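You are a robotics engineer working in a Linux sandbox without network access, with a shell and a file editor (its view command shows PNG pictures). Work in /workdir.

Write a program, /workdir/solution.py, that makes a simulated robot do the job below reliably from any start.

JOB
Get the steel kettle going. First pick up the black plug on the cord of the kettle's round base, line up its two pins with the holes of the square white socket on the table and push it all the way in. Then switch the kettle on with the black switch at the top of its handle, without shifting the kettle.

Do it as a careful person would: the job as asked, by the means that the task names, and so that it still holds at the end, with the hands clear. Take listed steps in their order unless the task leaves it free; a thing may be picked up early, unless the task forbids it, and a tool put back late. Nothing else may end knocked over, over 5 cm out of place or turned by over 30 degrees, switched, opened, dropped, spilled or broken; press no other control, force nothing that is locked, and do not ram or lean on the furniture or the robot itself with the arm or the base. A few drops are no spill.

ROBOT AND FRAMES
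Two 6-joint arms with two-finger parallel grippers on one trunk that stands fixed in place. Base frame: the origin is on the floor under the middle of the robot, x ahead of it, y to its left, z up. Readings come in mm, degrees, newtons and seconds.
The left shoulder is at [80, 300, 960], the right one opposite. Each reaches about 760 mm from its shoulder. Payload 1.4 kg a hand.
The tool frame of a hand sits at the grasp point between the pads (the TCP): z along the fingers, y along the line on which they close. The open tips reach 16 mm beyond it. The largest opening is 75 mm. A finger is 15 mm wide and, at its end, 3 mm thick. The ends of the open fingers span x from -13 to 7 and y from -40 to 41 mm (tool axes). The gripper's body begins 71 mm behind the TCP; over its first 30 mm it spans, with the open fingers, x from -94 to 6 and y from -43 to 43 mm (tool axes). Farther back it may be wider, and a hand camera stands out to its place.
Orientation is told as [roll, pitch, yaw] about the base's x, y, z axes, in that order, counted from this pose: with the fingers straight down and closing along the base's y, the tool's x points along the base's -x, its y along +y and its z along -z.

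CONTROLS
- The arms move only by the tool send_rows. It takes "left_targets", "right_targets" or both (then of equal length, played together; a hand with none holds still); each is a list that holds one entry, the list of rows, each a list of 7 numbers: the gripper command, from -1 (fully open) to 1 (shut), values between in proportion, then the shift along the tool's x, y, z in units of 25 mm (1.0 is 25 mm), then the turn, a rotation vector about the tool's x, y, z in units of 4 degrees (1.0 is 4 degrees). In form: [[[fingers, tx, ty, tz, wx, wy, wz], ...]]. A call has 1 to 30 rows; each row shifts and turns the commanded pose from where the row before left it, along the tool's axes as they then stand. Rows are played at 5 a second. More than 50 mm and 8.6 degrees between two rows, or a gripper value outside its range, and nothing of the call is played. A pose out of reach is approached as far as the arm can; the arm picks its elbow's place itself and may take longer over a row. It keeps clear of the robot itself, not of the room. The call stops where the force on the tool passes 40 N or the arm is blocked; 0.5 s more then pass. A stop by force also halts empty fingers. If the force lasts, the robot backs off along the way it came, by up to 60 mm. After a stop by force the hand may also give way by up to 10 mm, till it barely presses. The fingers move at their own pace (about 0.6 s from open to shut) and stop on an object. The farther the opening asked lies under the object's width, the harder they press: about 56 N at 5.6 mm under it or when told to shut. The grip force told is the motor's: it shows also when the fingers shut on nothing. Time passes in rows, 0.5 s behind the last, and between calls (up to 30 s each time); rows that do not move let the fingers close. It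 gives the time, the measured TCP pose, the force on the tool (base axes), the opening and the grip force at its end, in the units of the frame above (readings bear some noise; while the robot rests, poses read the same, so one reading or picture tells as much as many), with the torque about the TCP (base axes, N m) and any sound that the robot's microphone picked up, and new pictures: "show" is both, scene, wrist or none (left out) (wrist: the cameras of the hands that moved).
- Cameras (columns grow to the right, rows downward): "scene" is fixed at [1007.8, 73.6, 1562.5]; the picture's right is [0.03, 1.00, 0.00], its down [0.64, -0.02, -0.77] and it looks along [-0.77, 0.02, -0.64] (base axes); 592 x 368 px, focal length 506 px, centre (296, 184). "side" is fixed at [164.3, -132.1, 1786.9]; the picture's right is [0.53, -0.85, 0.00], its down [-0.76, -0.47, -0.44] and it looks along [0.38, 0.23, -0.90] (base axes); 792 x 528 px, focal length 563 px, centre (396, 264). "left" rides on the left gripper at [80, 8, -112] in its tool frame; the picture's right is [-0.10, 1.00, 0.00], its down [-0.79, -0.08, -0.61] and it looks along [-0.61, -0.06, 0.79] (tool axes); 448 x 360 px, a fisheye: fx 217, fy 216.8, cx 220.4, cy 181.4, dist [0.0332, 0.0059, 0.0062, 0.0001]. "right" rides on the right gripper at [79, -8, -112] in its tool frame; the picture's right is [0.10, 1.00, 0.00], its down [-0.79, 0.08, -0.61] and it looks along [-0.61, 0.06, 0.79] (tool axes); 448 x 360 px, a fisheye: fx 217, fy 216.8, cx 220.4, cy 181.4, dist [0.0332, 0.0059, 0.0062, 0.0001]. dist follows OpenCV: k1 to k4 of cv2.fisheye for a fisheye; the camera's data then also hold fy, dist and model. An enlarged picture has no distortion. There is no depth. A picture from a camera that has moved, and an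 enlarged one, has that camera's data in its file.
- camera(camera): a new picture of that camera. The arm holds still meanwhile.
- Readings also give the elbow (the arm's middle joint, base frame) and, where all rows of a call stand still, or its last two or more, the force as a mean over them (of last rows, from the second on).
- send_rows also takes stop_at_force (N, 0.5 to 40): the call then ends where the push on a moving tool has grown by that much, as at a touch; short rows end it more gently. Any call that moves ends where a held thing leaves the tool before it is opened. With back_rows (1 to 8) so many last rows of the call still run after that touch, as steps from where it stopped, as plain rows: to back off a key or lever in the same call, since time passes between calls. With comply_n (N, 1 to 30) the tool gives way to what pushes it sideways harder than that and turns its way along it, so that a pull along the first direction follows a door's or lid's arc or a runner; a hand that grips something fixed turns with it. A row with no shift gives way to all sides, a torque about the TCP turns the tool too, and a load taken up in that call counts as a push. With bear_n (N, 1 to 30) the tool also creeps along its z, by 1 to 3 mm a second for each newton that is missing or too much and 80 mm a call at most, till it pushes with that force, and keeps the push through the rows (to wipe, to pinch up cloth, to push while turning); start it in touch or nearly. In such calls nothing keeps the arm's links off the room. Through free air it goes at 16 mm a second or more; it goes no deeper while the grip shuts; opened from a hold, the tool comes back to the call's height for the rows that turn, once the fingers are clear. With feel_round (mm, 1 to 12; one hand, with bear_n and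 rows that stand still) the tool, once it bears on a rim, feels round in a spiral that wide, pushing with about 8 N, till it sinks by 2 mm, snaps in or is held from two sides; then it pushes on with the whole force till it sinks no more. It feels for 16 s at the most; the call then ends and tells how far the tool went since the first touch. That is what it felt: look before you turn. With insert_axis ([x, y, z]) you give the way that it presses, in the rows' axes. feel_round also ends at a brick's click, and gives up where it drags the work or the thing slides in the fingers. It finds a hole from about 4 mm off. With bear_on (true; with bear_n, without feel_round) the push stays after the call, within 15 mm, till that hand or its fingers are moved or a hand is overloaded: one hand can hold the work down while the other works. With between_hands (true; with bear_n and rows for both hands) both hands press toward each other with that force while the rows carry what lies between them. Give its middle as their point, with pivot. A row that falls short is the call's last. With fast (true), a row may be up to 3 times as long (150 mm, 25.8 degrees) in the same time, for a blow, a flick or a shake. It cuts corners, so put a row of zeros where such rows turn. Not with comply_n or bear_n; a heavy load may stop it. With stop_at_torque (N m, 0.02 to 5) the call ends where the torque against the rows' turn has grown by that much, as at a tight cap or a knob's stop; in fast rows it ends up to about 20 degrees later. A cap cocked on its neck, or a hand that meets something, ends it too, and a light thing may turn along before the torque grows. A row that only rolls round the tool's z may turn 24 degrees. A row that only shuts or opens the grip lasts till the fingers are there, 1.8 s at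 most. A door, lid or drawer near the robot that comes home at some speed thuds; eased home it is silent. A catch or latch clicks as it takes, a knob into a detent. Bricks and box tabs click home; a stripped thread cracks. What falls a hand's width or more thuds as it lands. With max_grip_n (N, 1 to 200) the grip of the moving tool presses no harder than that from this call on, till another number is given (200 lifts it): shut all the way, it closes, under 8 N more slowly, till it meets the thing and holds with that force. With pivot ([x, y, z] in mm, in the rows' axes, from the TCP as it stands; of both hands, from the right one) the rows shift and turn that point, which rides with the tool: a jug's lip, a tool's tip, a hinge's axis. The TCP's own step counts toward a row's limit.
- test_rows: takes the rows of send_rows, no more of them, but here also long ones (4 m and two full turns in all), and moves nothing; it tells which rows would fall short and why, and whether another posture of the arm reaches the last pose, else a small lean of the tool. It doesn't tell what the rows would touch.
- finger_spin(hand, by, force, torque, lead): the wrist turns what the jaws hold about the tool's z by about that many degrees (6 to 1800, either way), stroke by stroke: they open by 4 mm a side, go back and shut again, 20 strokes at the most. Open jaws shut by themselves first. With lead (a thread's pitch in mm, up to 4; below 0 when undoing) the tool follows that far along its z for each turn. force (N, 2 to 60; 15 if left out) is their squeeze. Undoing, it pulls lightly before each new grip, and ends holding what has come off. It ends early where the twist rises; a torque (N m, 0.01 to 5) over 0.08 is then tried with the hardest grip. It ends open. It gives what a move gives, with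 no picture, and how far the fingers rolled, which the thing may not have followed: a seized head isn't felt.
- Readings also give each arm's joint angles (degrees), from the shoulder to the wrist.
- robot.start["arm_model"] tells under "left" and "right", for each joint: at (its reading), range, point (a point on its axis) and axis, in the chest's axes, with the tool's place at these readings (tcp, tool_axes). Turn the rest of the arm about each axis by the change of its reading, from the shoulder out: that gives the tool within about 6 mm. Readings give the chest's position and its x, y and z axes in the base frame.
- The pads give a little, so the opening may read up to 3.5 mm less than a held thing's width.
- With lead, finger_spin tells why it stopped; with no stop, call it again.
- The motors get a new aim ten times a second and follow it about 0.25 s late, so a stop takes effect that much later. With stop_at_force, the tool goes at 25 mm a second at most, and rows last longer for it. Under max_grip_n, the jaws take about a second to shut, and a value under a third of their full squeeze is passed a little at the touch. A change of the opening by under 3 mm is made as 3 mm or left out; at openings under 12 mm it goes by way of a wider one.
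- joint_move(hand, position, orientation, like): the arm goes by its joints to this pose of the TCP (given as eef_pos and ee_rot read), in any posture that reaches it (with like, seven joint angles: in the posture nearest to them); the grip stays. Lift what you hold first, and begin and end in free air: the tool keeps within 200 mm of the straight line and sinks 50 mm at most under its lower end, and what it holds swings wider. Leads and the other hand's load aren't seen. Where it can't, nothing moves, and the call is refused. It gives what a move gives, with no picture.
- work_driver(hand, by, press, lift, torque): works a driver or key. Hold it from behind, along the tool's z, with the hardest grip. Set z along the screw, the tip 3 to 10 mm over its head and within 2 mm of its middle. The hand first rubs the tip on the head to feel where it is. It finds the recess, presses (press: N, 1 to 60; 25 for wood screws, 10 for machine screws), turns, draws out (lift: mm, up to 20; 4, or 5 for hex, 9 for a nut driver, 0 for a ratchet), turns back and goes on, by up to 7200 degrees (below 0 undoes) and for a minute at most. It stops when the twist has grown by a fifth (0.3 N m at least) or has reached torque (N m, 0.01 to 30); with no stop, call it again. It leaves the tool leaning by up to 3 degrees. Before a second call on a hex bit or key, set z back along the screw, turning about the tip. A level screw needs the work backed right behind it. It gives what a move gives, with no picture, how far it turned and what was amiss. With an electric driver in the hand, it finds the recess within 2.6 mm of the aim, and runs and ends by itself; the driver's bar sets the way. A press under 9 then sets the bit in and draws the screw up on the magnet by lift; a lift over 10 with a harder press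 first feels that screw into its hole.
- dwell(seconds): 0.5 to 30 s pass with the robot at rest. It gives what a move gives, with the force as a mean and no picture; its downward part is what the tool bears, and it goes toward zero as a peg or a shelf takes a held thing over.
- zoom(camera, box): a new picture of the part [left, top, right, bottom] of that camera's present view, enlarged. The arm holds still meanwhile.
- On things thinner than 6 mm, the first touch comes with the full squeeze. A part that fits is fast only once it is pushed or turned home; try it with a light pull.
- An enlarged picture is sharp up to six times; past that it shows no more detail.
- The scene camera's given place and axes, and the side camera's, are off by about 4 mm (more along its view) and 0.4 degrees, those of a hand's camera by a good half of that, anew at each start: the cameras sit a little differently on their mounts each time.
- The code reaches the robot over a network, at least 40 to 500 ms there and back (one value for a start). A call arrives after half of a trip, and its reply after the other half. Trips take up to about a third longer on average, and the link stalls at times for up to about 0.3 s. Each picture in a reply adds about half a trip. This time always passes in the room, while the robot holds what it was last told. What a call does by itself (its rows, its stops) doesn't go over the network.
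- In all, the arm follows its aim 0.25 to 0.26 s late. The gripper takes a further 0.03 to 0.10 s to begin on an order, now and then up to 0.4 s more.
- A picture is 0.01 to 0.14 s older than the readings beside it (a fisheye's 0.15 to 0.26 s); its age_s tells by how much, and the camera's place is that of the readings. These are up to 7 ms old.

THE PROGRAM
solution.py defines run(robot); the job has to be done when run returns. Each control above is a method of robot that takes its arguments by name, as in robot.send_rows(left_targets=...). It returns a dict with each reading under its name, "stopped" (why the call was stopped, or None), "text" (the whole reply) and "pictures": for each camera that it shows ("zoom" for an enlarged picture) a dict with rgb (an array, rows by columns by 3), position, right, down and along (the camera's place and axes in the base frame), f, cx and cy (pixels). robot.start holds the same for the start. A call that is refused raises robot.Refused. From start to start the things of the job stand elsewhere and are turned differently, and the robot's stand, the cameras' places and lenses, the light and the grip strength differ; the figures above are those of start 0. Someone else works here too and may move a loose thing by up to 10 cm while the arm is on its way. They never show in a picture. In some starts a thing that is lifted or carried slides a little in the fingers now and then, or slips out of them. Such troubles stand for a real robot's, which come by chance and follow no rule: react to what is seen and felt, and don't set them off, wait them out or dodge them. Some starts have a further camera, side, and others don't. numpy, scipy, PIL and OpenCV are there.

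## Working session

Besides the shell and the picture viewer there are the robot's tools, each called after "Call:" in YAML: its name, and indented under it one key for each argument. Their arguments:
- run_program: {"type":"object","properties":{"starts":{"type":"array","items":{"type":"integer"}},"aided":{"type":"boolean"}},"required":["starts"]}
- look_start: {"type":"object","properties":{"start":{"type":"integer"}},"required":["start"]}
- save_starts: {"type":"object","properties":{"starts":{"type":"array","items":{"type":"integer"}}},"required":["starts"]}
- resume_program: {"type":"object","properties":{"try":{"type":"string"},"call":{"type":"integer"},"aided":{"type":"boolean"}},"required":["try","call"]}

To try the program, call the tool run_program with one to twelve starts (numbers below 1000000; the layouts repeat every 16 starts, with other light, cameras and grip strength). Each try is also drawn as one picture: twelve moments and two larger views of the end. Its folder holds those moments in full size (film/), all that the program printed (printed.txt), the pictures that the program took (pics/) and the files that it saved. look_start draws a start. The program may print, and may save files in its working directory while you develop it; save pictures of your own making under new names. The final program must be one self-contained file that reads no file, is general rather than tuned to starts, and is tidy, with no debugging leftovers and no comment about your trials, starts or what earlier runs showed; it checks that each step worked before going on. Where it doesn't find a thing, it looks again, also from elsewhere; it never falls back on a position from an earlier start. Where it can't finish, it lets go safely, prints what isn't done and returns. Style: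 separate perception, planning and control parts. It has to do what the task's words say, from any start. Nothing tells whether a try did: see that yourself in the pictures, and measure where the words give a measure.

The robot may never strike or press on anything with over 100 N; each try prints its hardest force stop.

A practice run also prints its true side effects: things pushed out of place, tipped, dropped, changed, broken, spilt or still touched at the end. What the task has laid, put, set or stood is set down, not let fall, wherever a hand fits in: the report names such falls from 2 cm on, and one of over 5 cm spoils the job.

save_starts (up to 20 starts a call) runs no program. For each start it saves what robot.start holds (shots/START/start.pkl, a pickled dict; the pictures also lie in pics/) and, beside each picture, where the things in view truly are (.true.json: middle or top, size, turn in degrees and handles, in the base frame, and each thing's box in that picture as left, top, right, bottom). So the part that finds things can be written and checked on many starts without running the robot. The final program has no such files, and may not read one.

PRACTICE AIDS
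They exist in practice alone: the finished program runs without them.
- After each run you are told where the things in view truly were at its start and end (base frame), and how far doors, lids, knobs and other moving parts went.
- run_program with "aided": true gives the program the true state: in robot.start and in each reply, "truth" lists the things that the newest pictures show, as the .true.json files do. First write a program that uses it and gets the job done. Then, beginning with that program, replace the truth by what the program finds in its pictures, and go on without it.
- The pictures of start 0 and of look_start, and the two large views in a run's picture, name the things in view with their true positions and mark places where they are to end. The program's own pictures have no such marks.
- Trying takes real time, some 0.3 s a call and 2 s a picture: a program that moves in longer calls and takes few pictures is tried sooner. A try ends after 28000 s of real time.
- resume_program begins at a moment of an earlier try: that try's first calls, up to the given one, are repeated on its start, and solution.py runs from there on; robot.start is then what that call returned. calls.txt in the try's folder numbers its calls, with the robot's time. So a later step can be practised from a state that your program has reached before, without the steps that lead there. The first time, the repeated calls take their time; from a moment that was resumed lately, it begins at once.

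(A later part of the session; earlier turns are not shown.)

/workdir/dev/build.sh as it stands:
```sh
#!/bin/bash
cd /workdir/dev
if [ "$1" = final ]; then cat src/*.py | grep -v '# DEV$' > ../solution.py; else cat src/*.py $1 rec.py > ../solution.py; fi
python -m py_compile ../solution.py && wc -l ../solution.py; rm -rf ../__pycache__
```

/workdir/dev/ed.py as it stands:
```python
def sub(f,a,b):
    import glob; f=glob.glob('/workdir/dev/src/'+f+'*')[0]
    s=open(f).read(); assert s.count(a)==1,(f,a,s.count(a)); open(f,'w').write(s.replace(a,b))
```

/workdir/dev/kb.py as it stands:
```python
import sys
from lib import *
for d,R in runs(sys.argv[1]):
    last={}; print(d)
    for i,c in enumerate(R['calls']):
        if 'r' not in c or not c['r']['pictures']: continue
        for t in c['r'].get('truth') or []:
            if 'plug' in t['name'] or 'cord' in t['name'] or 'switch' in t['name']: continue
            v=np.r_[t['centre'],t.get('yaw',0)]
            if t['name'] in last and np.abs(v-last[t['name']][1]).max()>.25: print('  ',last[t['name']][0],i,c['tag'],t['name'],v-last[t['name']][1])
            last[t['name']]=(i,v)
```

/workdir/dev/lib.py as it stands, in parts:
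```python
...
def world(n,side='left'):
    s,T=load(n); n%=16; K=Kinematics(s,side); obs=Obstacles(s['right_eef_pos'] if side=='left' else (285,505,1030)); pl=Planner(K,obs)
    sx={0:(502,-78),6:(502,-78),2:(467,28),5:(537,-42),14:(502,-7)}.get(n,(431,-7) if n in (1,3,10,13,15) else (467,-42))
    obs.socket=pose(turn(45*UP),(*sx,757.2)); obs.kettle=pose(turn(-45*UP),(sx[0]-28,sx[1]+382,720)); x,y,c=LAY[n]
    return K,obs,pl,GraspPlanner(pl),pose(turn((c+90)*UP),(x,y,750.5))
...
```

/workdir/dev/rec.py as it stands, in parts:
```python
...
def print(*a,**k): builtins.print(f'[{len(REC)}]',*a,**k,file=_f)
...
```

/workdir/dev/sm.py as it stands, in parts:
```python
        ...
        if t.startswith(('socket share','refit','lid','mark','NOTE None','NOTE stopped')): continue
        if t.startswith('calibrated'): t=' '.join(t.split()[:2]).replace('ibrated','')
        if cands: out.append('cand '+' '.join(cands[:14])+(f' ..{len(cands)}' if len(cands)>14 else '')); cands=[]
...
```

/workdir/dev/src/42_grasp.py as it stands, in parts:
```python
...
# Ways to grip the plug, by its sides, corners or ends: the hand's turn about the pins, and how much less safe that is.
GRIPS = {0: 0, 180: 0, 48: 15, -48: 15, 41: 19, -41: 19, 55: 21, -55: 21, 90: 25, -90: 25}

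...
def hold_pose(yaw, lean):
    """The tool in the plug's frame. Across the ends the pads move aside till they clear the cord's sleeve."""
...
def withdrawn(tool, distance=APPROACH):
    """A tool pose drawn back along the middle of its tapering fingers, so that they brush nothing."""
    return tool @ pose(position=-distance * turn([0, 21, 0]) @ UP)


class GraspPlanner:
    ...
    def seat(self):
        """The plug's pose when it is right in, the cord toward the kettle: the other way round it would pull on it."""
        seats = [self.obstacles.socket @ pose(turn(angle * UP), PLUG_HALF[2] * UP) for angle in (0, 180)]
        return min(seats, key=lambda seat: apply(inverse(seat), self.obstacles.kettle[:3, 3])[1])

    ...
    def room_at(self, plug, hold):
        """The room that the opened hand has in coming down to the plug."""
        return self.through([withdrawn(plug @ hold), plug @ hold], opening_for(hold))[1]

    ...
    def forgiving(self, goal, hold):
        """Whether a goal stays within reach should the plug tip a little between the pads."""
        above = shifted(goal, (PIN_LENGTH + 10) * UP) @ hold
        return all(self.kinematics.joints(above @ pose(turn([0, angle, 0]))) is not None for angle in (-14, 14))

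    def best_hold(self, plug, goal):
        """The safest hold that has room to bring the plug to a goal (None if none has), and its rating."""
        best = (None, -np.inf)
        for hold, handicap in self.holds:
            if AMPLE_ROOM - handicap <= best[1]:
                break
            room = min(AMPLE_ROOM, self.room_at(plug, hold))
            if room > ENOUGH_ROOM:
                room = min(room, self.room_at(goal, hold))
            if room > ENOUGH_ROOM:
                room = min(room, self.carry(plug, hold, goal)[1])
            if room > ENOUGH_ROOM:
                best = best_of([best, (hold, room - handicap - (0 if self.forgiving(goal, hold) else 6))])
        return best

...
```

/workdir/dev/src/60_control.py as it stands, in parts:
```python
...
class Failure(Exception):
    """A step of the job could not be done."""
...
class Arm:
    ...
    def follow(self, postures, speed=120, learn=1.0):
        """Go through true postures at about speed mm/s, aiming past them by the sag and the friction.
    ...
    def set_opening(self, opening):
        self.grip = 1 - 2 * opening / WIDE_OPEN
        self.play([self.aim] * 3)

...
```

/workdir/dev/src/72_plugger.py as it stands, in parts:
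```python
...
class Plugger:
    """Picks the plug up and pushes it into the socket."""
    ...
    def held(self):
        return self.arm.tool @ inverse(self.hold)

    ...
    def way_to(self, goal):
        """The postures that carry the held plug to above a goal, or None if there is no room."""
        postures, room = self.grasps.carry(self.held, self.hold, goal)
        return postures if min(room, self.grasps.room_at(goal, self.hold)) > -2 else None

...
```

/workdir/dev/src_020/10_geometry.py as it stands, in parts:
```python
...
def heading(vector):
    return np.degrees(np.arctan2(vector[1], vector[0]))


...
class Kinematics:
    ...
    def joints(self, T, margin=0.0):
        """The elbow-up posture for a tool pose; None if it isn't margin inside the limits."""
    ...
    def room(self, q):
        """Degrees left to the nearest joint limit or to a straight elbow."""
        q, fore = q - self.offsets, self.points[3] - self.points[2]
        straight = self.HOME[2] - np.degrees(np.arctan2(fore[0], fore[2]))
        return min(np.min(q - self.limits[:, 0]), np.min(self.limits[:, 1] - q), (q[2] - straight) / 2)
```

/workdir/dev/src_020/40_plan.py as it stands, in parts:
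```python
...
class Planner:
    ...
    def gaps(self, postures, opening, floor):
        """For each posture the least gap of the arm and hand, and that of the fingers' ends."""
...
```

```bash
cd /workdir/dev && cat > t.py <<'E'
from lib import *
for n in (7,8,10,1):
    K,obs,pl,gp,P=world(n); print(n)
    for lean in range(-9,46,6):
        H=hold_pose(0,lean); o=[]
        for d in (0,25,50):
            q=K.joints(withdrawn(P@H,d)); o.append(None if q is None else (round(pl.gaps(q,62,720)[0][0]),round(pl.gaps(q,62,720)[1][0]+8),round(2*K.room(q)-2)))
        print('  ',lean,o,K.joints(P@H,-50).round(),round(max(gp.room_at(gp.seat(),H),-99)),gp.forgiving(gp.seat(),H))
E
python t.py
```

```text
7
   -9 [(33, 31, 65), (41, 53, 54), (41, 64, 42)] [ 21.  53.  81.  54.  93. -20.] -99 False
   -3 [(28, 31, 74), (38, 51, 70), (41, 59, 62)] [ 20.  48.  90.  45.  91. -21.] -99 False
   3 [(23, 31, 82), (32, 47, 79), (41, 54, 75)] [ 20.  43.  98.  36.  89. -21.] -99 False
   9 [(18, 32, 90), (25, 44, 87), (33, 49, 84)] [ 19.  38. 106.  28.  87. -22.] -99 False
   15 [(14, 33, 97), (19, 41, 95), (25, 44, 93)] [ 17.  34. 113.  19.  84. -23.] 15 False
   21 [(10, 34, 104), (13, 37, 103), (17, 40, 101)] [ 16.  31. 120.  10.  81. -23.] 16 False
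   27 [(6, 35, 95), (8, 34, 96), (11, 35, 98)] [ 15.  28. 126.   1.  78. -24.] 16 True
   33 [(2, 34, 83), (3, 32, 83), (4, 31, 83)] [ 13.  27. 133.  -9.  75. -24.] 17 True
   39 [(-1, 33, 72), (-1, 29, 70), (0, 27, 69)] [ 12.  26. 138. -20.  72. -23.] 17 True
   45 [(-3, 32, 61), (-4, 27, 58), (-3, 24, 56)] [ 10.  27. 143. -31.  69. -23.] 18 True
8
   -9 [(37, 31, 98), (48, 53, 104), (58, 75, 93)] [ 28.  30. 125.  29.  98. -59.] -99 False
   -3 [(31, 31, 92), (42, 54, 96), (49, 71, 99)] [ 25.  27. 128.  26.  93. -62.] -99 False
   3 [(26, 32, 86), (36, 55, 90), (40, 66, 95)] [ 22.  25. 131.  23.  87. -65.] -99 False
   9 [(23, 32, 81), (30, 54, 85), (38, 60, 90)] [ 18.  22. 133.  21.  82. -68.] -99 False
   15 [(21, 33, 77), (27, 50, 80), (35, 54, 85)] [ 15.  21. 135.  19.  76. -72.] 15 False
   21 [(18, 34, 74), (21, 46, 77), (26, 48, 81)] [ 11.  20. 137.  18.  70. -75.] 16 False
   27 [(-2, 35, 72), (5, 42, 75), (16, 43, 74)] [  7.  20. 138.  17.  63. -79.] 16 True
   33 [(-22, 35, 68), (-15, 39, 65), (5, 37, 63)] [  3.  21. 138.  17.  57. -83.] 17 True
   39 [(-37, 36, 59), (-31, 35, 55), (-9, 32, 51)] [ -1.  23. 138.  17.  51. -87.] 17 True
   45 [(-46, 36, 50), (-46, 32, 43), (-26, 27, 37)] [ -5.  25. 137.  19.  45. -92.] 18 True
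10
   -9 [(1, 31, 93), (4, 31, 82), (1, 29, 71)] [ 11.  38. 110.  40.  88.  15.] -99 False
   -3 [(2, 31, 101), (5, 33, 97), (8, 31, 86)] [ 12.  34. 117.  33.  89.  16.] -99 False
   3 [(3, 32, 101), (6, 35, 105), (11, 34, 101)] [ 13.  29. 124.  25.  91.  17.] -99 False
   9 [(5, 32, 88), (8, 37, 93), (14, 38, 99)] [ 14.  25. 130.  17.  93.  18.] 14 False
   15 [(8, 33, 75), (11, 40, 79), (18, 42, 84)] [ 15.  21. 136.   8.  95.  18.] 15 True
   21 [(12, 34, 63), (16, 43, 66), (24, 46, 70)] [ 16.  18. 143.  -0.  97.  19.] 16 True
   27 [(15, 35, 51), (13, 46, 52), (20, 51, 56)] [ 18.  15. 149.  -9. 100.  20.] 16 True
   33 [(8, 35, 39), (3, 50, 40), (1, 56, 42)] [ 20.  14. 154. -20. 103.  20.] 17 True
   39 [(2, 36, 28), (-6, 53, 27), (-13, 61, 28)] [ 21.  15. 160. -31. 106.  20.] 17 True
   45 [(-2, 36, 19), (-12, 57, 16), (-22, 66, 16)] [ 24.  18. 165. -44. 109.  20.] 18 True
1
   -9 [(52, 31, 102), (75, 53, 94), (78, 75, 83)] [ 27.  34. 118.  35.  84.  43.] -99 False
   -3 [(35, 31, 102), (58, 54, 104), (81, 77, 93)] [ 29.  30. 123.  29.  88.  45.] -99 False
   3 [(19, 32, 93), (41, 55, 98), (64, 79, 103)] [ 32.  27. 128.  24.  92.  48.] -99 False
   9 [(3, 32, 84), (24, 57, 89), (47, 81, 94)] [ 35.  23. 132.  19.  97.  50.] 14 False
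   15 [(-12, 33, 76), (7, 58, 80), (31, 83, 85)] [ 38.  21. 136.  14. 102.  53.] 15 True
   21 [(-23, 34, 69), (-9, 59, 72), (16, 84, 76)] [ 41.  19. 139.  10. 107.  55.] 16 True
   27 [(-31, 35, 63), (-23, 60, 65), (2, 84, 69)] [ 44.  18. 143.   5. 113.  57.] 16 True
   33 [(-39, 35, 57), (-38, 60, 59), (-14, 84, 62)] [ 48.  18. 146.   1. 119.  60.] 17 True
   39 [(-42, 36, 52), (-52, 59, 54), (-31, 83, 57)] [ 52.  18. 148.  -3. 126.  62.] 17 True
   45 [(-26, 36, 49), (-49, 59, 50), (-49, 80, 53)] [ 55.  20. 150.  -7. 132.  65.] 18 True
```

```bash
cd /workdir/dev && python - <<'E'
from ed import *
sub('42','GRIPS = {0: 0, 180: 0, 48: 15, -48: 15, 41: 19, -41: 19, 55: 21, -55: 21, 90: 25, -90: 25}','GRIPS = {0: 0, 180: 0, 48: 20, -48: 20, 41: 24, -41: 24, 55: 26, -55: 26, 90: 30, -90: 30}')
sub('42','for angle in (-14, 14))','for angle in (-12, 12))')
sub('42','else 6))])','else 5))])')
E
cat > x2.py <<'E'

_carry=Plugger.carry
def _dropping(self, goal):
    if getattr(self,'dropped',False): return _carry(self,goal)
    self.dropped=True
    frac=np.random.default_rng(int(self.arm.lens.rgb.sum())).uniform(.3,1.05)
    P=self.way_to(goal); P=P[:max(2,int(frac*len(P)))]
    self.arm.follow(P,60); print('FORCED DROP',round(frac,2),self.held[:3,3].round(),round(heading(-self.held[:3,1])))
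    self.arm.set_opening(self.arm.opening+10); self.arm.set_opening(70); self.arm.grip=self.arm.grip
    self.last,self.hold=self.held[:3,3],None
    raise Failure('forced drop')
Plugger.carry=_dropping
E
./build.sh x2.py
```

```text
1734 ../solution.py
```

Call:
run_program:
  starts: [232,233,234,235,236,237,238,239]
  aided: true

```text
start 232: the program ran to its end; ended at 356 s after 215 calls; force stops 0; side effects: none; picture: runs/021_start232/film.png
truly, at the start (base frame, mm): kettle base plug middle [325.0, 227.0, 741.0], turned -177.0 degrees; socket middle [467.0, -42.0, 746.0], turned -135.0 degrees; kettle switch middle [508.0, 270.0, 922.0], turned to -0.0 degrees (shut 0.0, open 12.0); kettle lid middle [440.0, 338.0, 923.0], turned to -0.0 degrees (shut 0.0, open 85.0); steel kettle middle [454.0, 324.0, 831.0], turned -45.0 degrees; teaspoon middle [253.0, 284.0, 727.0], turned -129.0 degrees; kettle base cord middle [367.0, 209.0, 732.0]; kettle base middle [438.0, 339.0, 733.0], turned -135.0 degrees; sponge middle [202.0, 159.0, 736.0]; small purple bottle cap middle [499.0, 506.0, 786.0], turned -135.0 degrees; small purple bottle middle [499.0, 506.0, 755.0], turned -135.0 degrees; small blue stapler arm middle [633.0, 273.0, 741.0], turned to -0.0 degrees (shut 0.0, open 13.0); small blue stapler middle [633.0, 272.0, 730.0], turned -100.0 degrees; sugar box lid middle [598.0, 81.0, 786.0], turned -127.0 degrees; sugar box middle [598.0, 81.0, 754.0], turned -127.0 degrees; black mesh pen cup middle [711.0, 194.0, 769.0], turned -135.0 degrees
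truly, at the end (base frame, mm): kettle base plug middle [467.0, -43.0, 760.0], turned -135.0 degrees; socket middle [467.0, -42.0, 746.0], turned -135.0 degrees; kettle switch middle [509.0, 273.0, 917.0], turned to 12.0 degrees (shut 0.0, open 12.0); kettle lid middle [441.0, 338.0, 923.0], turned to -0.0 degrees (shut 0.0, open 85.0); sponge middle [202.0, 159.0, 736.0]; kettle base cord middle [435.0, 112.0, 733.0]; steel kettle middle [455.0, 324.0, 831.0], turned -43.0 degrees; teaspoon middle [253.0, 284.0, 727.0], turned -129.0 degrees; sugar box lid middle [598.0, 81.0, 786.0], turned -127.0 degrees; kettle base middle [438.0, 340.0, 733.0], turned -134.0 degrees; sugar box middle [598.0, 81.0, 754.0], turned -127.0 degrees
truly, parts that move: kettle switch turns from 0 (shut) to 12 (open) degrees: -0 at the start, -0 to 12 on the way, 12 at the end; kettle lid turns from 0 (shut) to 85 (open) degrees: -0 at the start, -0 to -0 on the way, -0 at the end; small blue stapler arm turns from 0 (shut) to 13 (open) degrees: -0 at the start, -0 to -0 on the way, -0 at the end

start 233: the program ran to its end; ended at 310 s after 193 calls; force stops 0; side effects: none; picture: runs/021_start233/film.png
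truly, at the start (base frame, mm): kettle base plug middle [362.0, 243.0, 741.0], turned -33.0 degrees; socket middle [467.0, -42.0, 746.0], turned -135.0 degrees; kettle switch middle [508.0, 270.0, 922.0], turned to -0.0 degrees (shut 0.0, open 12.0); kettle lid middle [440.0, 338.0, 923.0], turned to -0.0 degrees (shut 0.0, open 85.0); steel kettle middle [454.0, 324.0, 831.0], turned -45.0 degrees; teaspoon middle [253.0, 284.0, 727.0], turned -129.0 degrees; kettle base cord middle [355.0, 180.0, 749.0]; kettle base middle [438.0, 339.0, 733.0], turned -135.0 degrees; sponge middle [202.0, 159.0, 736.0]; small purple bottle cap middle [499.0, 506.0, 786.0], turned -135.0 degrees; small purple bottle middle [499.0, 506.0, 755.0], turned -135.0 degrees; small blue stapler arm middle [633.0, 273.0, 741.0], turned to -0.0 degrees (shut 0.0, open 13.0); small blue stapler middle [633.0, 272.0, 730.0], turned -100.0 degrees; sugar box lid middle [598.0, 81.0, 786.0], turned -127.0 degrees; sugar box middle [598.0, 81.0, 754.0], turned -127.0 degrees; black mesh pen cup middle [711.0, 194.0, 769.0], turned -135.0 degrees
truly, at the end (base frame, mm): kettle base plug middle [467.0, -43.0, 760.0], turned -135.0 degrees; socket middle [467.0, -42.0, 746.0], turned -135.0 degrees; kettle switch middle [507.0, 271.0, 917.0], turned to 12.0 degrees (shut 0.0, open 12.0); kettle lid middle [440.0, 338.0, 923.0], turned to -0.0 degrees (shut 0.0, open 85.0); sponge middle [202.0, 159.0, 736.0]; kettle base cord middle [411.0, 103.0, 740.0]; teaspoon middle [253.0, 284.0, 727.0], turned -129.0 degrees; steel kettle middle [454.0, 324.0, 831.0], turned -44.0 degrees; kettle base middle [438.0, 339.0, 733.0], turned -134.0 degrees; sugar box lid middle [598.0, 81.0, 786.0],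 turned -127.0 degrees; sugar box middle [598.0, 81.0, 754.0], turned -127.0 degrees
truly, parts that move: kettle switch turns from 0 (shut) to 12 (open) degrees: -0 at the start, -0 to 12 on the way, 12 at the end; kettle lid turns from 0 (shut) to 85 (open) degrees: -0 at the start, -0 to -0 on the way, -0 at the end; small blue stapler arm turns from 0 (shut) to 13 (open) degrees: -0 at the start, -0 to -0 on the way, -0 at the end

start 234: the program ran to its end; ended at 343 s after 197 calls; force stops 0; side effects: none; picture: runs/021_start234/film.png
truly, at the start (base frame, mm): kettle base plug middle [336.0, 227.0, 741.0], turned -86.0 degrees; socket middle [431.0, -7.0, 746.0], turned -135.0 degrees; kettle switch middle [472.0, 305.0, 922.0], turned to -0.0 degrees (shut 0.0, open 12.0); kettle lid middle [405.0, 374.0, 923.0], turned to -0.0 degrees (shut 0.0, open 85.0); steel kettle middle [418.0, 359.0, 831.0], turned -45.0 degrees; small blue stapler arm middle [598.0, 308.0, 741.0], turned to -0.0 degrees (shut 0.0, open 13.0); small blue stapler middle [598.0, 308.0, 730.0], turned -100.0 degrees; kettle base middle [403.0, 375.0, 733.0], turned -135.0 degrees; sugar box lid middle [562.0, 117.0, 786.0], turned -127.0 degrees; black mesh pen cup middle [675.0, 230.0, 769.0], turned -135.0 degrees; sugar box middle [562.0, 117.0, 754.0], turned -127.0 degrees; kettle base cord middle [346.0, 208.0, 729.0]; small pink-lidded box lid middle [700.0, 403.0, 761.0], turned -163.0 degrees; small purple bottle cap middle [463.0, 541.0, 786.0], turned -135.0 degrees; small pink-lidded box middle [700.0, 403.0, 741.0], turned -163.0 degrees; small purple bottle middle [463.0, 541.0, 755.0], turned -135.0 degrees
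truly, at the end (base frame, mm): kettle base plug middle [431.0, -7.0, 760.0], turned -135.0 degrees; socket middle [431.0, -7.0, 746.0], turned -135.0 degrees; kettle switch middle [472.0, 307.0, 917.0], turned to 12.0 degrees (shut 0.0, open 12.0); kettle lid middle [405.0, 374.0, 923.0], turned to -0.0 degrees (shut 0.0, open 85.0); kettle base cord middle [386.0, 141.0, 733.0]; sponge middle [166.0, 194.0, 736.0]; steel kettle middle [418.0, 359.0, 831.0], turned -45.0 degrees; sugar box lid middle [562.0, 117.0, 786.0], turned -127.0 degrees; teaspoon middle [218.0, 320.0, 727.0], turned -129.0 degrees; sugar box middle [562.0, 117.0, 754.0], turned -127.0 degrees; kettle base middle [403.0, 374.0, 733.0], turned -135.0 degrees
truly, parts that move: kettle switch turns from 0 (shut) to 12 (open) degrees: -0 at the start, -0 to 12 on the way, 12 at the end; kettle lid turns from 0 (shut) to 85 (open) degrees: -0 at the start, -0 to -0 on the way, -0 at the end; small blue stapler arm turns from 0 (shut) to 13 (open) degrees: -0 at the start, -0 to -0 on the way, -0 at the end

start 235: the program ran to its end; ended at 1067 s after 358 calls; force stops 0; side effects: none; picture: runs/021_start235/film.png
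truly, at the start (base frame, mm): kettle base plug middle [368.0, 229.0, 741.0], turned -17.0 degrees; socket middle [467.0, -42.0, 746.0], turned -135.0 degrees; kettle switch middle [508.0, 270.0, 922.0], turned to -0.0 degrees (shut 0.0, open 12.0); kettle lid middle [440.0, 338.0, 923.0], turned to -0.0 degrees (shut 0.0, open 85.0); steel kettle middle [454.0, 324.0, 831.0], turned -45.0 degrees; teaspoon middle [253.0, 284.0, 727.0], turned -129.0 degrees; kettle base middle [438.0, 339.0, 733.0], turned -135.0 degrees; kettle base cord middle [379.0, 168.0, 744.0]; sponge middle [202.0, 159.0, 736.0]; small purple bottle cap middle [499.0, 506.0, 786.0], turned -135.0 degrees; small purple bottle middle [499.0, 506.0, 755.0], turned -135.0 degrees; small blue stapler arm middle [633.0, 273.0, 741.0], turned to -0.0 degrees (shut 0.0, open 13.0); small blue stapler middle [633.0, 272.0, 730.0], turned -100.0 degrees; sugar box lid middle [598.0, 81.0, 786.0], turned -127.0 degrees; sugar box middle [598.0, 81.0, 754.0], turned -127.0 degrees; black mesh pen cup middle [711.0, 194.0, 769.0], turned -135.0 degrees
truly, at the end (base frame, mm): kettle base plug middle [390.0, 187.0, 738.0], turned 46.0 degrees; socket middle [467.0, -42.0, 746.0], turned -135.0 degrees; kettle switch middle [508.0, 270.0, 922.0], turned to -0.0 degrees (shut 0.0, open 12.0); kettle lid middle [440.0, 338.0, 923.0], turned to -0.0 degrees (shut 0.0, open 85.0); kettle base cord middle [378.0, 159.0, 741.0]; sponge middle [202.0, 159.0, 736.0]; teaspoon middle [253.0, 284.0, 727.0], turned -129.0 degrees; steel kettle middle [454.0, 324.0, 831.0], turned -45.0 degrees; sugar box lid middle [598.0, 81.0, 786.0], turned -127.0 degrees; kettle base middle [438.0, 339.0, 733.0], turned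 -135.0 degrees; sugar box middle [598.0, 81.0, 754.0], turned -127.0 degrees
truly, parts that move: kettle switch turns from 0 (shut) to 12 (open) degrees: -0 at the start, -0 to -0 on the way, -0 at the end; kettle lid turns from 0 (shut) to 85 (open) degrees: -0 at the start, -0 to -0 on the way, -0 at the end; small blue stapler arm turns from 0 (shut) to 13 (open) degrees: -0 at the start, -0 to -0 on the way, -0 at the end

start 236: the program ran to its end; ended at 217 s after 148 calls; force stops 0; side effects: none; picture: runs/021_start236/film.png
truly, at the start (base frame, mm): kettle base plug middle [402.0, 48.0, 741.0], turned 133.0 degrees; socket middle [467.0, -42.0, 746.0], turned -135.0 degrees; kettle switch middle [508.0, 270.0, 922.0], turned to -0.0 degrees (shut 0.0, open 12.0); kettle lid middle [440.0, 338.0, 923.0], turned to -0.0 degrees (shut 0.0, open 85.0); steel kettle middle [454.0, 324.0, 831.0], turned -45.0 degrees; teaspoon middle [253.0, 284.0, 727.0], turned -129.0 degrees; kettle base middle [438.0, 339.0, 733.0], turned -135.0 degrees; sponge middle [202.0, 159.0, 736.0]; kettle base cord middle [462.0, 171.0, 733.0]; small purple bottle cap middle [499.0, 506.0, 786.0], turned -135.0 degrees; small purple bottle middle [499.0, 506.0, 755.0], turned -135.0 degrees; small blue stapler arm middle [633.0, 273.0, 741.0], turned to -0.0 degrees (shut 0.0, open 13.0); small blue stapler middle [633.0, 272.0, 730.0], turned -100.0 degrees; sugar box lid middle [598.0, 81.0, 786.0], turned -127.0 degrees; sugar box middle [598.0, 81.0, 754.0], turned -127.0 degrees; black mesh pen cup middle [711.0, 194.0, 769.0], turned -135.0 degrees
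truly, at the end (base frame, mm): kettle base plug middle [467.0, -43.0, 760.0], turned -135.0 degrees; socket middle [467.0, -42.0, 746.0], turned -135.0 degrees; kettle switch middle [506.0, 271.0, 917.0], turned to 12.0 degrees (shut 0.0, open 12.0); kettle lid middle [440.0, 338.0, 923.0], turned to -0.0 degrees (shut 0.0, open 85.0); sponge middle [202.0, 159.0, 736.0]; kettle base cord middle [441.0, 128.0, 745.0]; teaspoon middle [253.0, 284.0, 727.0], turned -129.0 degrees; steel kettle middle [454.0, 324.0, 831.0], turned -45.0 degrees; kettle base middle [438.0, 339.0, 733.0], turned -135.0 degrees; sugar box lid middle [598.0, 81.0, 786.0], turned -127.0 degrees; sugar box middle [598.0, 81.0, 754.0], turned -127.0 degrees
truly, parts that move: kettle switch turns from 0 (shut) to 12 (open) degrees: -0 at the start, -0 to 12 on the way, 12 at the end; kettle lid turns from 0 (shut) to 85 (open) degrees: -0 at the start, -0 to -0 on the way, -0 at the end; small blue stapler arm turns from 0 (shut) to 13 (open) degrees: -0 at the start, -0 to -0 on the way, -0 at the end

start 237: the program ran to its end; ended at 214 s after 154 calls; force stops 0; side effects: none; picture: runs/021_start237/film.png
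truly, at the start (base frame, mm): kettle base plug middle [293.0, 193.0, 741.0], turned -151.0 degrees; socket middle [431.0, -7.0, 746.0], turned -135.0 degrees; kettle switch middle [472.0, 305.0, 922.0], turned to -0.0 degrees (shut 0.0, open 12.0); steel kettle middle [418.0, 359.0, 831.0], turned -45.0 degrees; kettle lid middle [405.0, 374.0, 923.0], turned to -0.0 degrees (shut 0.0, open 85.0); small blue stapler arm middle [598.0, 308.0, 741.0], turned to -0.0 degrees (shut 0.0, open 13.0); small blue stapler middle [598.0, 308.0, 730.0], turned -100.0 degrees; kettle base middle [403.0, 375.0, 733.0], turned -135.0 degrees; sugar box lid middle [562.0, 117.0, 786.0], turned -127.0 degrees; kettle base cord middle [342.0, 216.0, 730.0]; black mesh pen cup middle [675.0, 230.0, 769.0], turned -135.0 degrees; sugar box middle [562.0, 117.0, 754.0], turned -127.0 degrees; small pink-lidded box lid middle [700.0, 403.0, 761.0], turned -163.0 degrees; small pink-lidded box middle [700.0, 403.0, 741.0], turned -163.0 degrees; small purple bottle middle [463.0, 541.0, 755.0], turned -135.0 degrees; teaspoon middle [218.0, 320.0, 727.0], turned -129.0 degrees
truly, at the end (base frame, mm): kettle base plug middle [431.0, -7.0, 760.0], turned -135.0 degrees; socket middle [431.0, -7.0, 746.0], turned -135.0 degrees; kettle switch middle [472.0, 307.0, 917.0], turned to 12.0 degrees (shut 0.0, open 12.0); kettle lid middle [405.0, 374.0, 923.0], turned to -0.0 degrees (shut 0.0, open 85.0); kettle base cord middle [400.0, 147.0, 733.0]; sponge middle [166.0, 194.0, 736.0]; steel kettle middle [418.0, 359.0, 831.0], turned -45.0 degrees; sugar box lid middle [562.0, 117.0, 786.0], turned -127.0 degrees; teaspoon middle [218.0, 320.0, 727.0], turned -129.0 degrees;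 sugar box middle [562.0, 117.0, 754.0], turned -127.0 degrees; kettle base middle [403.0, 375.0, 733.0], turned -135.0 degrees; small blue stapler arm middle [598.0, 308.0, 741.0], turned to -0.0 degrees (shut 0.0, open 13.0); small blue stapler middle [598.0, 308.0, 730.0], turned -100.0 degrees
truly, parts that move: kettle switch turns from 0 (shut) to 12 (open) degrees: -0 at the start, -0 to 12 on the way, 12 at the end; kettle lid turns from 0 (shut) to 85 (open) degrees: -0 at the start, -0 to -0 on the way, -0 at the end; small blue stapler arm turns from 0 (shut) to 13 (open) degrees: -0 at the start, -0 to -0 on the way, -0 at the end

start 238: the program ran to its end; ended at 615 s after 436 calls; force stops 0; side effects: none; picture: runs/021_start238/film.png
truly, at the start (base frame, mm): kettle base plug middle [394.0, 184.0, 741.0], turned 70.0 degrees; socket middle [502.0, -7.0, 746.0], turned -135.0 degrees; kettle switch middle [543.0, 305.0, 922.0], turned to -0.0 degrees (shut 0.0, open 12.0); teaspoon middle [288.0, 320.0, 727.0], turned -129.0 degrees; kettle lid middle [476.0, 374.0, 923.0], turned to -0.0 degrees (shut 0.0, open 85.0); sponge middle [237.0, 194.0, 736.0]; steel kettle middle [489.0, 359.0, 831.0], turned -45.0 degrees; kettle base middle [474.0, 375.0, 733.0], turned -135.0 degrees; kettle base cord middle [464.0, 192.0, 733.0]; small purple bottle cap middle [534.0, 541.0, 786.0], turned -135.0 degrees; small purple bottle middle [534.0, 541.0, 755.0], turned -135.0 degrees; sugar box lid middle [633.0, 117.0, 786.0], turned -127.0 degrees; small blue stapler arm middle [668.0, 308.0, 741.0], turned to -0.0 degrees (shut 0.0, open 13.0); small blue stapler middle [668.0, 308.0, 730.0], turned -100.0 degrees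; sugar box middle [633.0, 117.0, 754.0], turned -127.0 degrees
truly, at the end (base frame, mm): kettle base plug middle [502.0, -7.0, 760.0], turned -135.0 degrees; socket middle [502.0, -7.0, 746.0], turned -135.0 degrees; kettle switch middle [542.0, 306.0, 917.0], turned to 12.0 degrees (shut 0.0, open 12.0); sponge middle [237.0, 194.0, 736.0]; kettle lid middle [476.0, 374.0, 923.0], turned to -0.0 degrees (shut 0.0, open 85.0); kettle base cord middle [473.0, 151.0, 754.0]; teaspoon middle [288.0, 320.0, 727.0], turned -129.0 degrees; steel kettle middle [489.0, 359.0, 831.0], turned -45.0 degrees; sugar box lid middle [633.0, 117.0, 786.0], turned -127.0 degrees; kettle base middle [474.0, 375.0, 733.0], turned -135.0 degrees; sugar box middle [633.0, 117.0, 754.0], turned -127.0 degrees
truly, parts that move: kettle switch turns from 0 (shut) to 12 (open) degrees: -0 at the start, -0 to 12 on the way, 12 at the end; kettle lid turns from 0 (shut) to 85 (open) degrees: -0 at the start, -0 to -0 on the way, -0 at the end; small blue stapler arm turns from 0 (shut) to 13 (open) degrees: -0 at the start, -0 to -0 on the way, -0 at the end

start 239: the program ran to its end; ended at 343 s after 179 calls; force stops 0; side effects: none; picture: runs/021_start239/film.png
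truly, at the start (base frame, mm): kettle base plug middle [326.0, 87.0, 741.0], turned 45.0 degrees; socket middle [431.0, -7.0, 746.0], turned -135.0 degrees; kettle switch middle [472.0, 305.0, 922.0], turned to -0.0 degrees (shut 0.0, open 12.0); steel kettle middle [418.0, 359.0, 831.0], turned -45.0 degrees; kettle lid middle [405.0, 374.0, 923.0], turned to -0.0 degrees (shut 0.0, open 85.0); small blue stapler arm middle [598.0, 308.0, 741.0], turned to -0.0 degrees (shut 0.0, open 13.0); small blue stapler middle [598.0, 308.0, 730.0], turned -100.0 degrees; kettle base middle [403.0, 375.0, 733.0], turned -135.0 degrees; sugar box lid middle [562.0, 117.0, 786.0], turned -127.0 degrees; black mesh pen cup middle [675.0, 230.0, 769.0], turned -135.0 degrees; kettle base cord middle [393.0, 163.0, 730.0]; sugar box middle [562.0, 117.0, 754.0], turned -127.0 degrees; small pink-lidded box lid middle [700.0, 403.0, 761.0], turned -163.0 degrees; small purple bottle cap middle [463.0, 541.0, 786.0], turned -135.0 degrees; small pink-lidded box middle [700.0, 403.0, 741.0], turned -163.0 degrees; small purple bottle middle [463.0, 541.0, 755.0], turned -135.0 degrees
truly, at the end (base frame, mm): kettle base plug middle [431.0, -7.0, 760.0], turned -135.0 degrees; socket middle [431.0, -7.0, 746.0], turned -135.0 degrees; kettle switch middle [471.0, 306.0, 917.0], turned to 12.0 degrees (shut 0.0, open 12.0); kettle lid middle [405.0, 374.0, 923.0], turned to -0.0 degrees (shut 0.0, open 85.0); kettle base cord middle [382.0, 140.0, 736.0]; sponge middle [166.0, 194.0, 736.0]; steel kettle middle [418.0, 359.0, 831.0], turned -45.0 degrees; sugar box lid middle [562.0, 117.0, 786.0], turned -127.0 degrees; teaspoon middle [218.0, 320.0, 727.0], turned -129.0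 degrees; sugar box middle [562.0, 117.0, 754.0], turned -127.0 degrees; kettle base middle [403.0, 375.0, 733.0], turned -135.0 degrees; small blue stapler arm middle [598.0, 308.0, 741.0], turned to -0.0 degrees (shut 0.0, open 13.0)
truly, parts that move: kettle switch turns from 0 (shut) to 12 (open) degrees: -0 at the start, -0 to 12 on the way, 12 at the end; kettle lid turns from 0 (shut) to 85 (open) degrees: -0 at the start, -0 to -0 on the way, -0 at the end; small blue stapler arm turns from 0 (shut) to 13 (open) degrees: -0 at the start, -0 to -0 on the way, -0 at the end
```

```bash
cd /workdir/dev && sed -i "s/    if t.startswith('calibrated')/    if t.startswith(('held','carried')): t=' '.join(t.split()[:2])\n        if t.startswith('calibrated')/" sm.py && sed -i "s/^\( *\)out.append((f'\[{n}\]'/\1t=t.replace('Plugging in broke off:','X').replace('grasp yaw','G').replace(\"The plug is in and the kettle's lamp is lit.\",'DONE'); out.append((f'[{n}]'/" sm.py && python sm.py '021_*'; python kb.py '021_*232'
```

```text
021_start232 | cal 5 | cal 8 | cand T v0.89 v0.95 | [40]G 0 lean 24 tilt 5 cord 93 | held 35.5 | [52]X stopped in row 7 (left hand): the held thing left the tool; the commanded pose is now the measured one. | cand T v0.9 v0.92 | [73]G 0 lean 24 tilt 5 cord 90 | held 35.3 | carried 134 | pecks 1 | push 20 snap sight [-0.2 0.2 -19. ] [0.3 0.9 0. ] | inspect 0.94 [0.2 -0.5 0.5] | press 14 | [213]DONE | cpu 16.975981877
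021_start233 | cal 7 | cal 10 | cand T v0.91 v0.92 | [44]G 0 lean 36 tilt 0 cord -123 | held 35.4 | [55]FORCED DROP 0.81 [451. 49. 810.] 164 | [57]X forced drop. | cand T v0.85 v0.89 | [73]G -90 lean 36 tilt 64 cord 164 | held 39.4 | carried -95 | cand T v0.84 v0.9 | [114]G 0 lean 27 tilt 5 cord -158 | held 35.4 | carried 135 | pecks 1 | push 20 snap sight [-0.1 0.4 -19.5] [-0.3 0.8 -0.2] | inspect 0.92 [0.2 -0.2 -0.1] | press 9 | [191]DONE | cpu 30.694142443
021_start234 | cal 4 | cal 7 | cand T v0.91 v0.89 | [38]G 0 lean 24 tilt 0 cord -175 | held 35.3 | [52]FORCED DROP 0.72 [390. 95. 815.] 155 | [54]X forced drop. | cand T v0.54 v0.39 v0.53 v0.6 T v0.63 v0.6 v0.61 T v0.55 v0.53 T v0.49 ..22 | [108]G 0 lean 24 tilt 1 cord -154 | held 35.3 | carried 135 | pecks 2 | push 20 snap sight [0. 0.2 -19.4] [-0.1 0.4 0.1] | inspect 0.91 [0.1 -0.6 0.9] | press 9 | [195]DONE | cpu 85.078519629
021_start235 | cal 4 | cal 7 | cand T v0.9 v0.9 | [38]G 0 lean 36 tilt 3 cord -107 | held 35.3 | [49]FORCED DROP 0.99 [464. -18. 806.] 141 | [51]X forced drop. | inspect 0.22 [0.3 -0.1 0.7] | inspect 0.13 [-0.1 -0. 8.7] | inspect 0.34 [-0.1 0.1 3.7] | cand T v0.72 v0.71 v0.75 v0.72 v0.7 v0.64 v0.7 v0.71 T v0.7 v0.68 v0.68 v0.75 ..32 | [131]G -90 lean 42 tilt 88 cord 115 | held 39.1 | carried -93 | cand T v0.84 v0.69 v0.87 | [170]X the plug lies where the hand can't take it. | cand T v0.62 v0.85 v0.71 v0.85 | [190]X the plug lies where the hand can't take it. | cand T v0.59 v0.84 v0.77 | [208]X the plug lies where the hand can't take it. | cand T v0.82 v0.68 v0.87 | [226]X the plug lies where the hand can't take it. | cand T v0.59 v0.84 v0.76 | [244]X the plug lies where the hand can't take it. | cand T v0.77 v0.71 v0.84 v0.78 | [264]X the plug lies where the hand can't take it. | cand T v0.83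 v0.69 v0.87 | [282]X the plug lies where the hand can't take it. | cand T v0.61 v0.85 v0.69 v0.85 | [302]X the plug lies where the hand can't take it. | cand T v0.83 v0.64 v0.87 | [320]X the plug lies where the hand can't take it. | cand T v0.59 v0.84 v0.74 v0.85 | [340]X the plug lies where the hand can't take it. | cand T v0.83 v0.77 | [356]Not done: the plug is not in the socket and the kettle is not switched on (the plug did not go in). | cpu 384.814848484
021_start236 | cal 4 | cal 7 | cand T v0.96 v0.94 | [38]G 0 lean 27 tilt 2 cord 42 | held 35.3 | [51]FORCED DROP 0.55 [429. 4. 808.] 78 | [53]X forced drop. | cand T v0.85 v0.93 | [69]G 0 lean 27 tilt 4 cord 39 | held 35.3 | carried 134 | pecks 1 | push 20 snap sight [0.1 -0.1 -19.1] [-0.5 -0. 0. ] | inspect 0.91 [0. -0.1 0.6] | press 5 | [146]DONE | cpu 11.684248194999999
021_start237 | cal 4 | cal 7 | cand T v0.9 v0.9 | [38]G 0 lean 24 tilt 4 cord 117 | held 35.4 | [50]FORCED DROP 0.3 [278. 176. 817.] 118 | [52]X forced drop. | cand T v0.88 v0.88 | [68]G 0 lean 24 tilt 3 cord 122 | held 35.4 | carried 133 | pecks 2 | push 20 snap sight [0.1 0. -19.3] [-0.1 -0.1 0.1] | inspect 0.9 [0. -0.3 0.5] | press 5 | [152]DONE | cpu 12.010911133999999
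021_start238 | cal 6 | cal 9 | cand T v0.93 v0.9 | [42]G -180 lean 24 tilt 0 cord -20 | held 35.4 | [54]FORCED DROP 0.92 [419. 142. 813.] 3 | [56]X forced drop. | cand T v0.89 v0.91 | [72]G 48 lean 27 tilt 1 cord 8 | held 53.1 | carried 135 | pecks 1 | push 33  sight [0.4 0.2 -14.3] [0.3 0.1 -0. ] | inspect 0.9 [0.5 0.1 6.7] | [126]G 0 lean 27 tilt 2 cord 135 | held 35.4 | push 33  sight [-0.3 1. -14.9] [-0. 0.4 -0.2] | inspect 0.93 [-0.1 -0.1 6.3] | [166]G 0 lean 27 tilt 1 cord 135 | held 35.4 | push 33  sight [-0.3 0.8 -14.9] [-0.3 0.4 0.4] | inspect 0.9 [-0.1 0.2 6.5] | [206]G 0 lean 27 tilt 1 cord 135 | held 35.4 | push 33  sight [-0.2 1. -15. ] [0.4 0. 0.3] | inspect 0.91 [-0.3 0.4 4.7] | [244]G 0 lean 27 tilt 1 cord 135 | held 35.4 | push 33  sight [-0.2 0.7 -15.8] [0.2 0.2 -0.1] | inspect 0.93 [-0.3 0.3 6.6] | [287]G 0 lean 27 tilt 1 cord 135 | held 35.4 | push 33  sight [0.2 1.3 -14.9] [0.8 -0.4 -0.2] | inspect 0.92 [-0.3 0.3 5. ] | [325]G 0 lean 27 tilt 1 cord 135 | held 35.4 | push 33  sight [-0. 0.7 -15.5] [0.4 -0.7 -0.4] | inspect 0.93 [-0.3 0.3 6.7] | [367]G 0 lean 27 tilt 1 cord 135 | held 35.4 | push 24 snap sight [0.1 0.9 -19.6] [0.3 -0.3 -0.1] | inspect 0.9 [0. 0.1 0.2] | press 5 | [434]DONE | cpu 31.587850443
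021_start239 | cal 4 | cal 7 | cand T v0.95 v0.93 | [38]G 90 lean 24 tilt 3 cord -45 | held 39.3 | [53]FORCED DROP 0.89 [410. 2. 818.] 109 | [55]X forced drop. | inspect 0.3 [0.3 0. 0.5] | inspect 0.26 [-0.5 -0.2 12.4] | inspect 0.34 [-0.6 0.3 3. ] | cand T v0.74 v0.7 v0.74 v0.67 v0.48 v0.74 v0.7 T v0.93 v0.87 v0.95 | [95]G 48 lean 24 tilt 25 cord 32 | held 52.8 | carried 134 | pecks 3 | push 20 snap sight [0.2 0.4 -18.8] [0.2 0.1 -0.3] | inspect 0.95 [0. 0. 0.2] | press 4 | [177]DONE | cpu 62.427784362000004
021_start232
   83 86 carry kettle lid [1. 0. 0. 0.]
   142 144 switch kettle base [1. 0. 0. 0.]
   144 146 switch kettle base [-1.  0.  0.  0.]
   152 154 switch kettle lid [-1.  0.  0.  0.]
   158 160 switch kettle lid [0. 1. 0. 0.]
   158 160 switch kettle base [0. 1. 0. 0.]
   195 197 switch kettle base [ 0. -1.  0.  0.]
   199 201 switch steel kettle [-1.  0.  0.  0.]
   203 205 switch steel kettle [0. 0. 0. 1.]
   203 205 switch kettle base [0. 1. 0. 1.]
   205 212 lamp kettle lid [ 1. -1.  0.  0.]
   205 212 lamp steel kettle [2. 0. 0. 1.]
```

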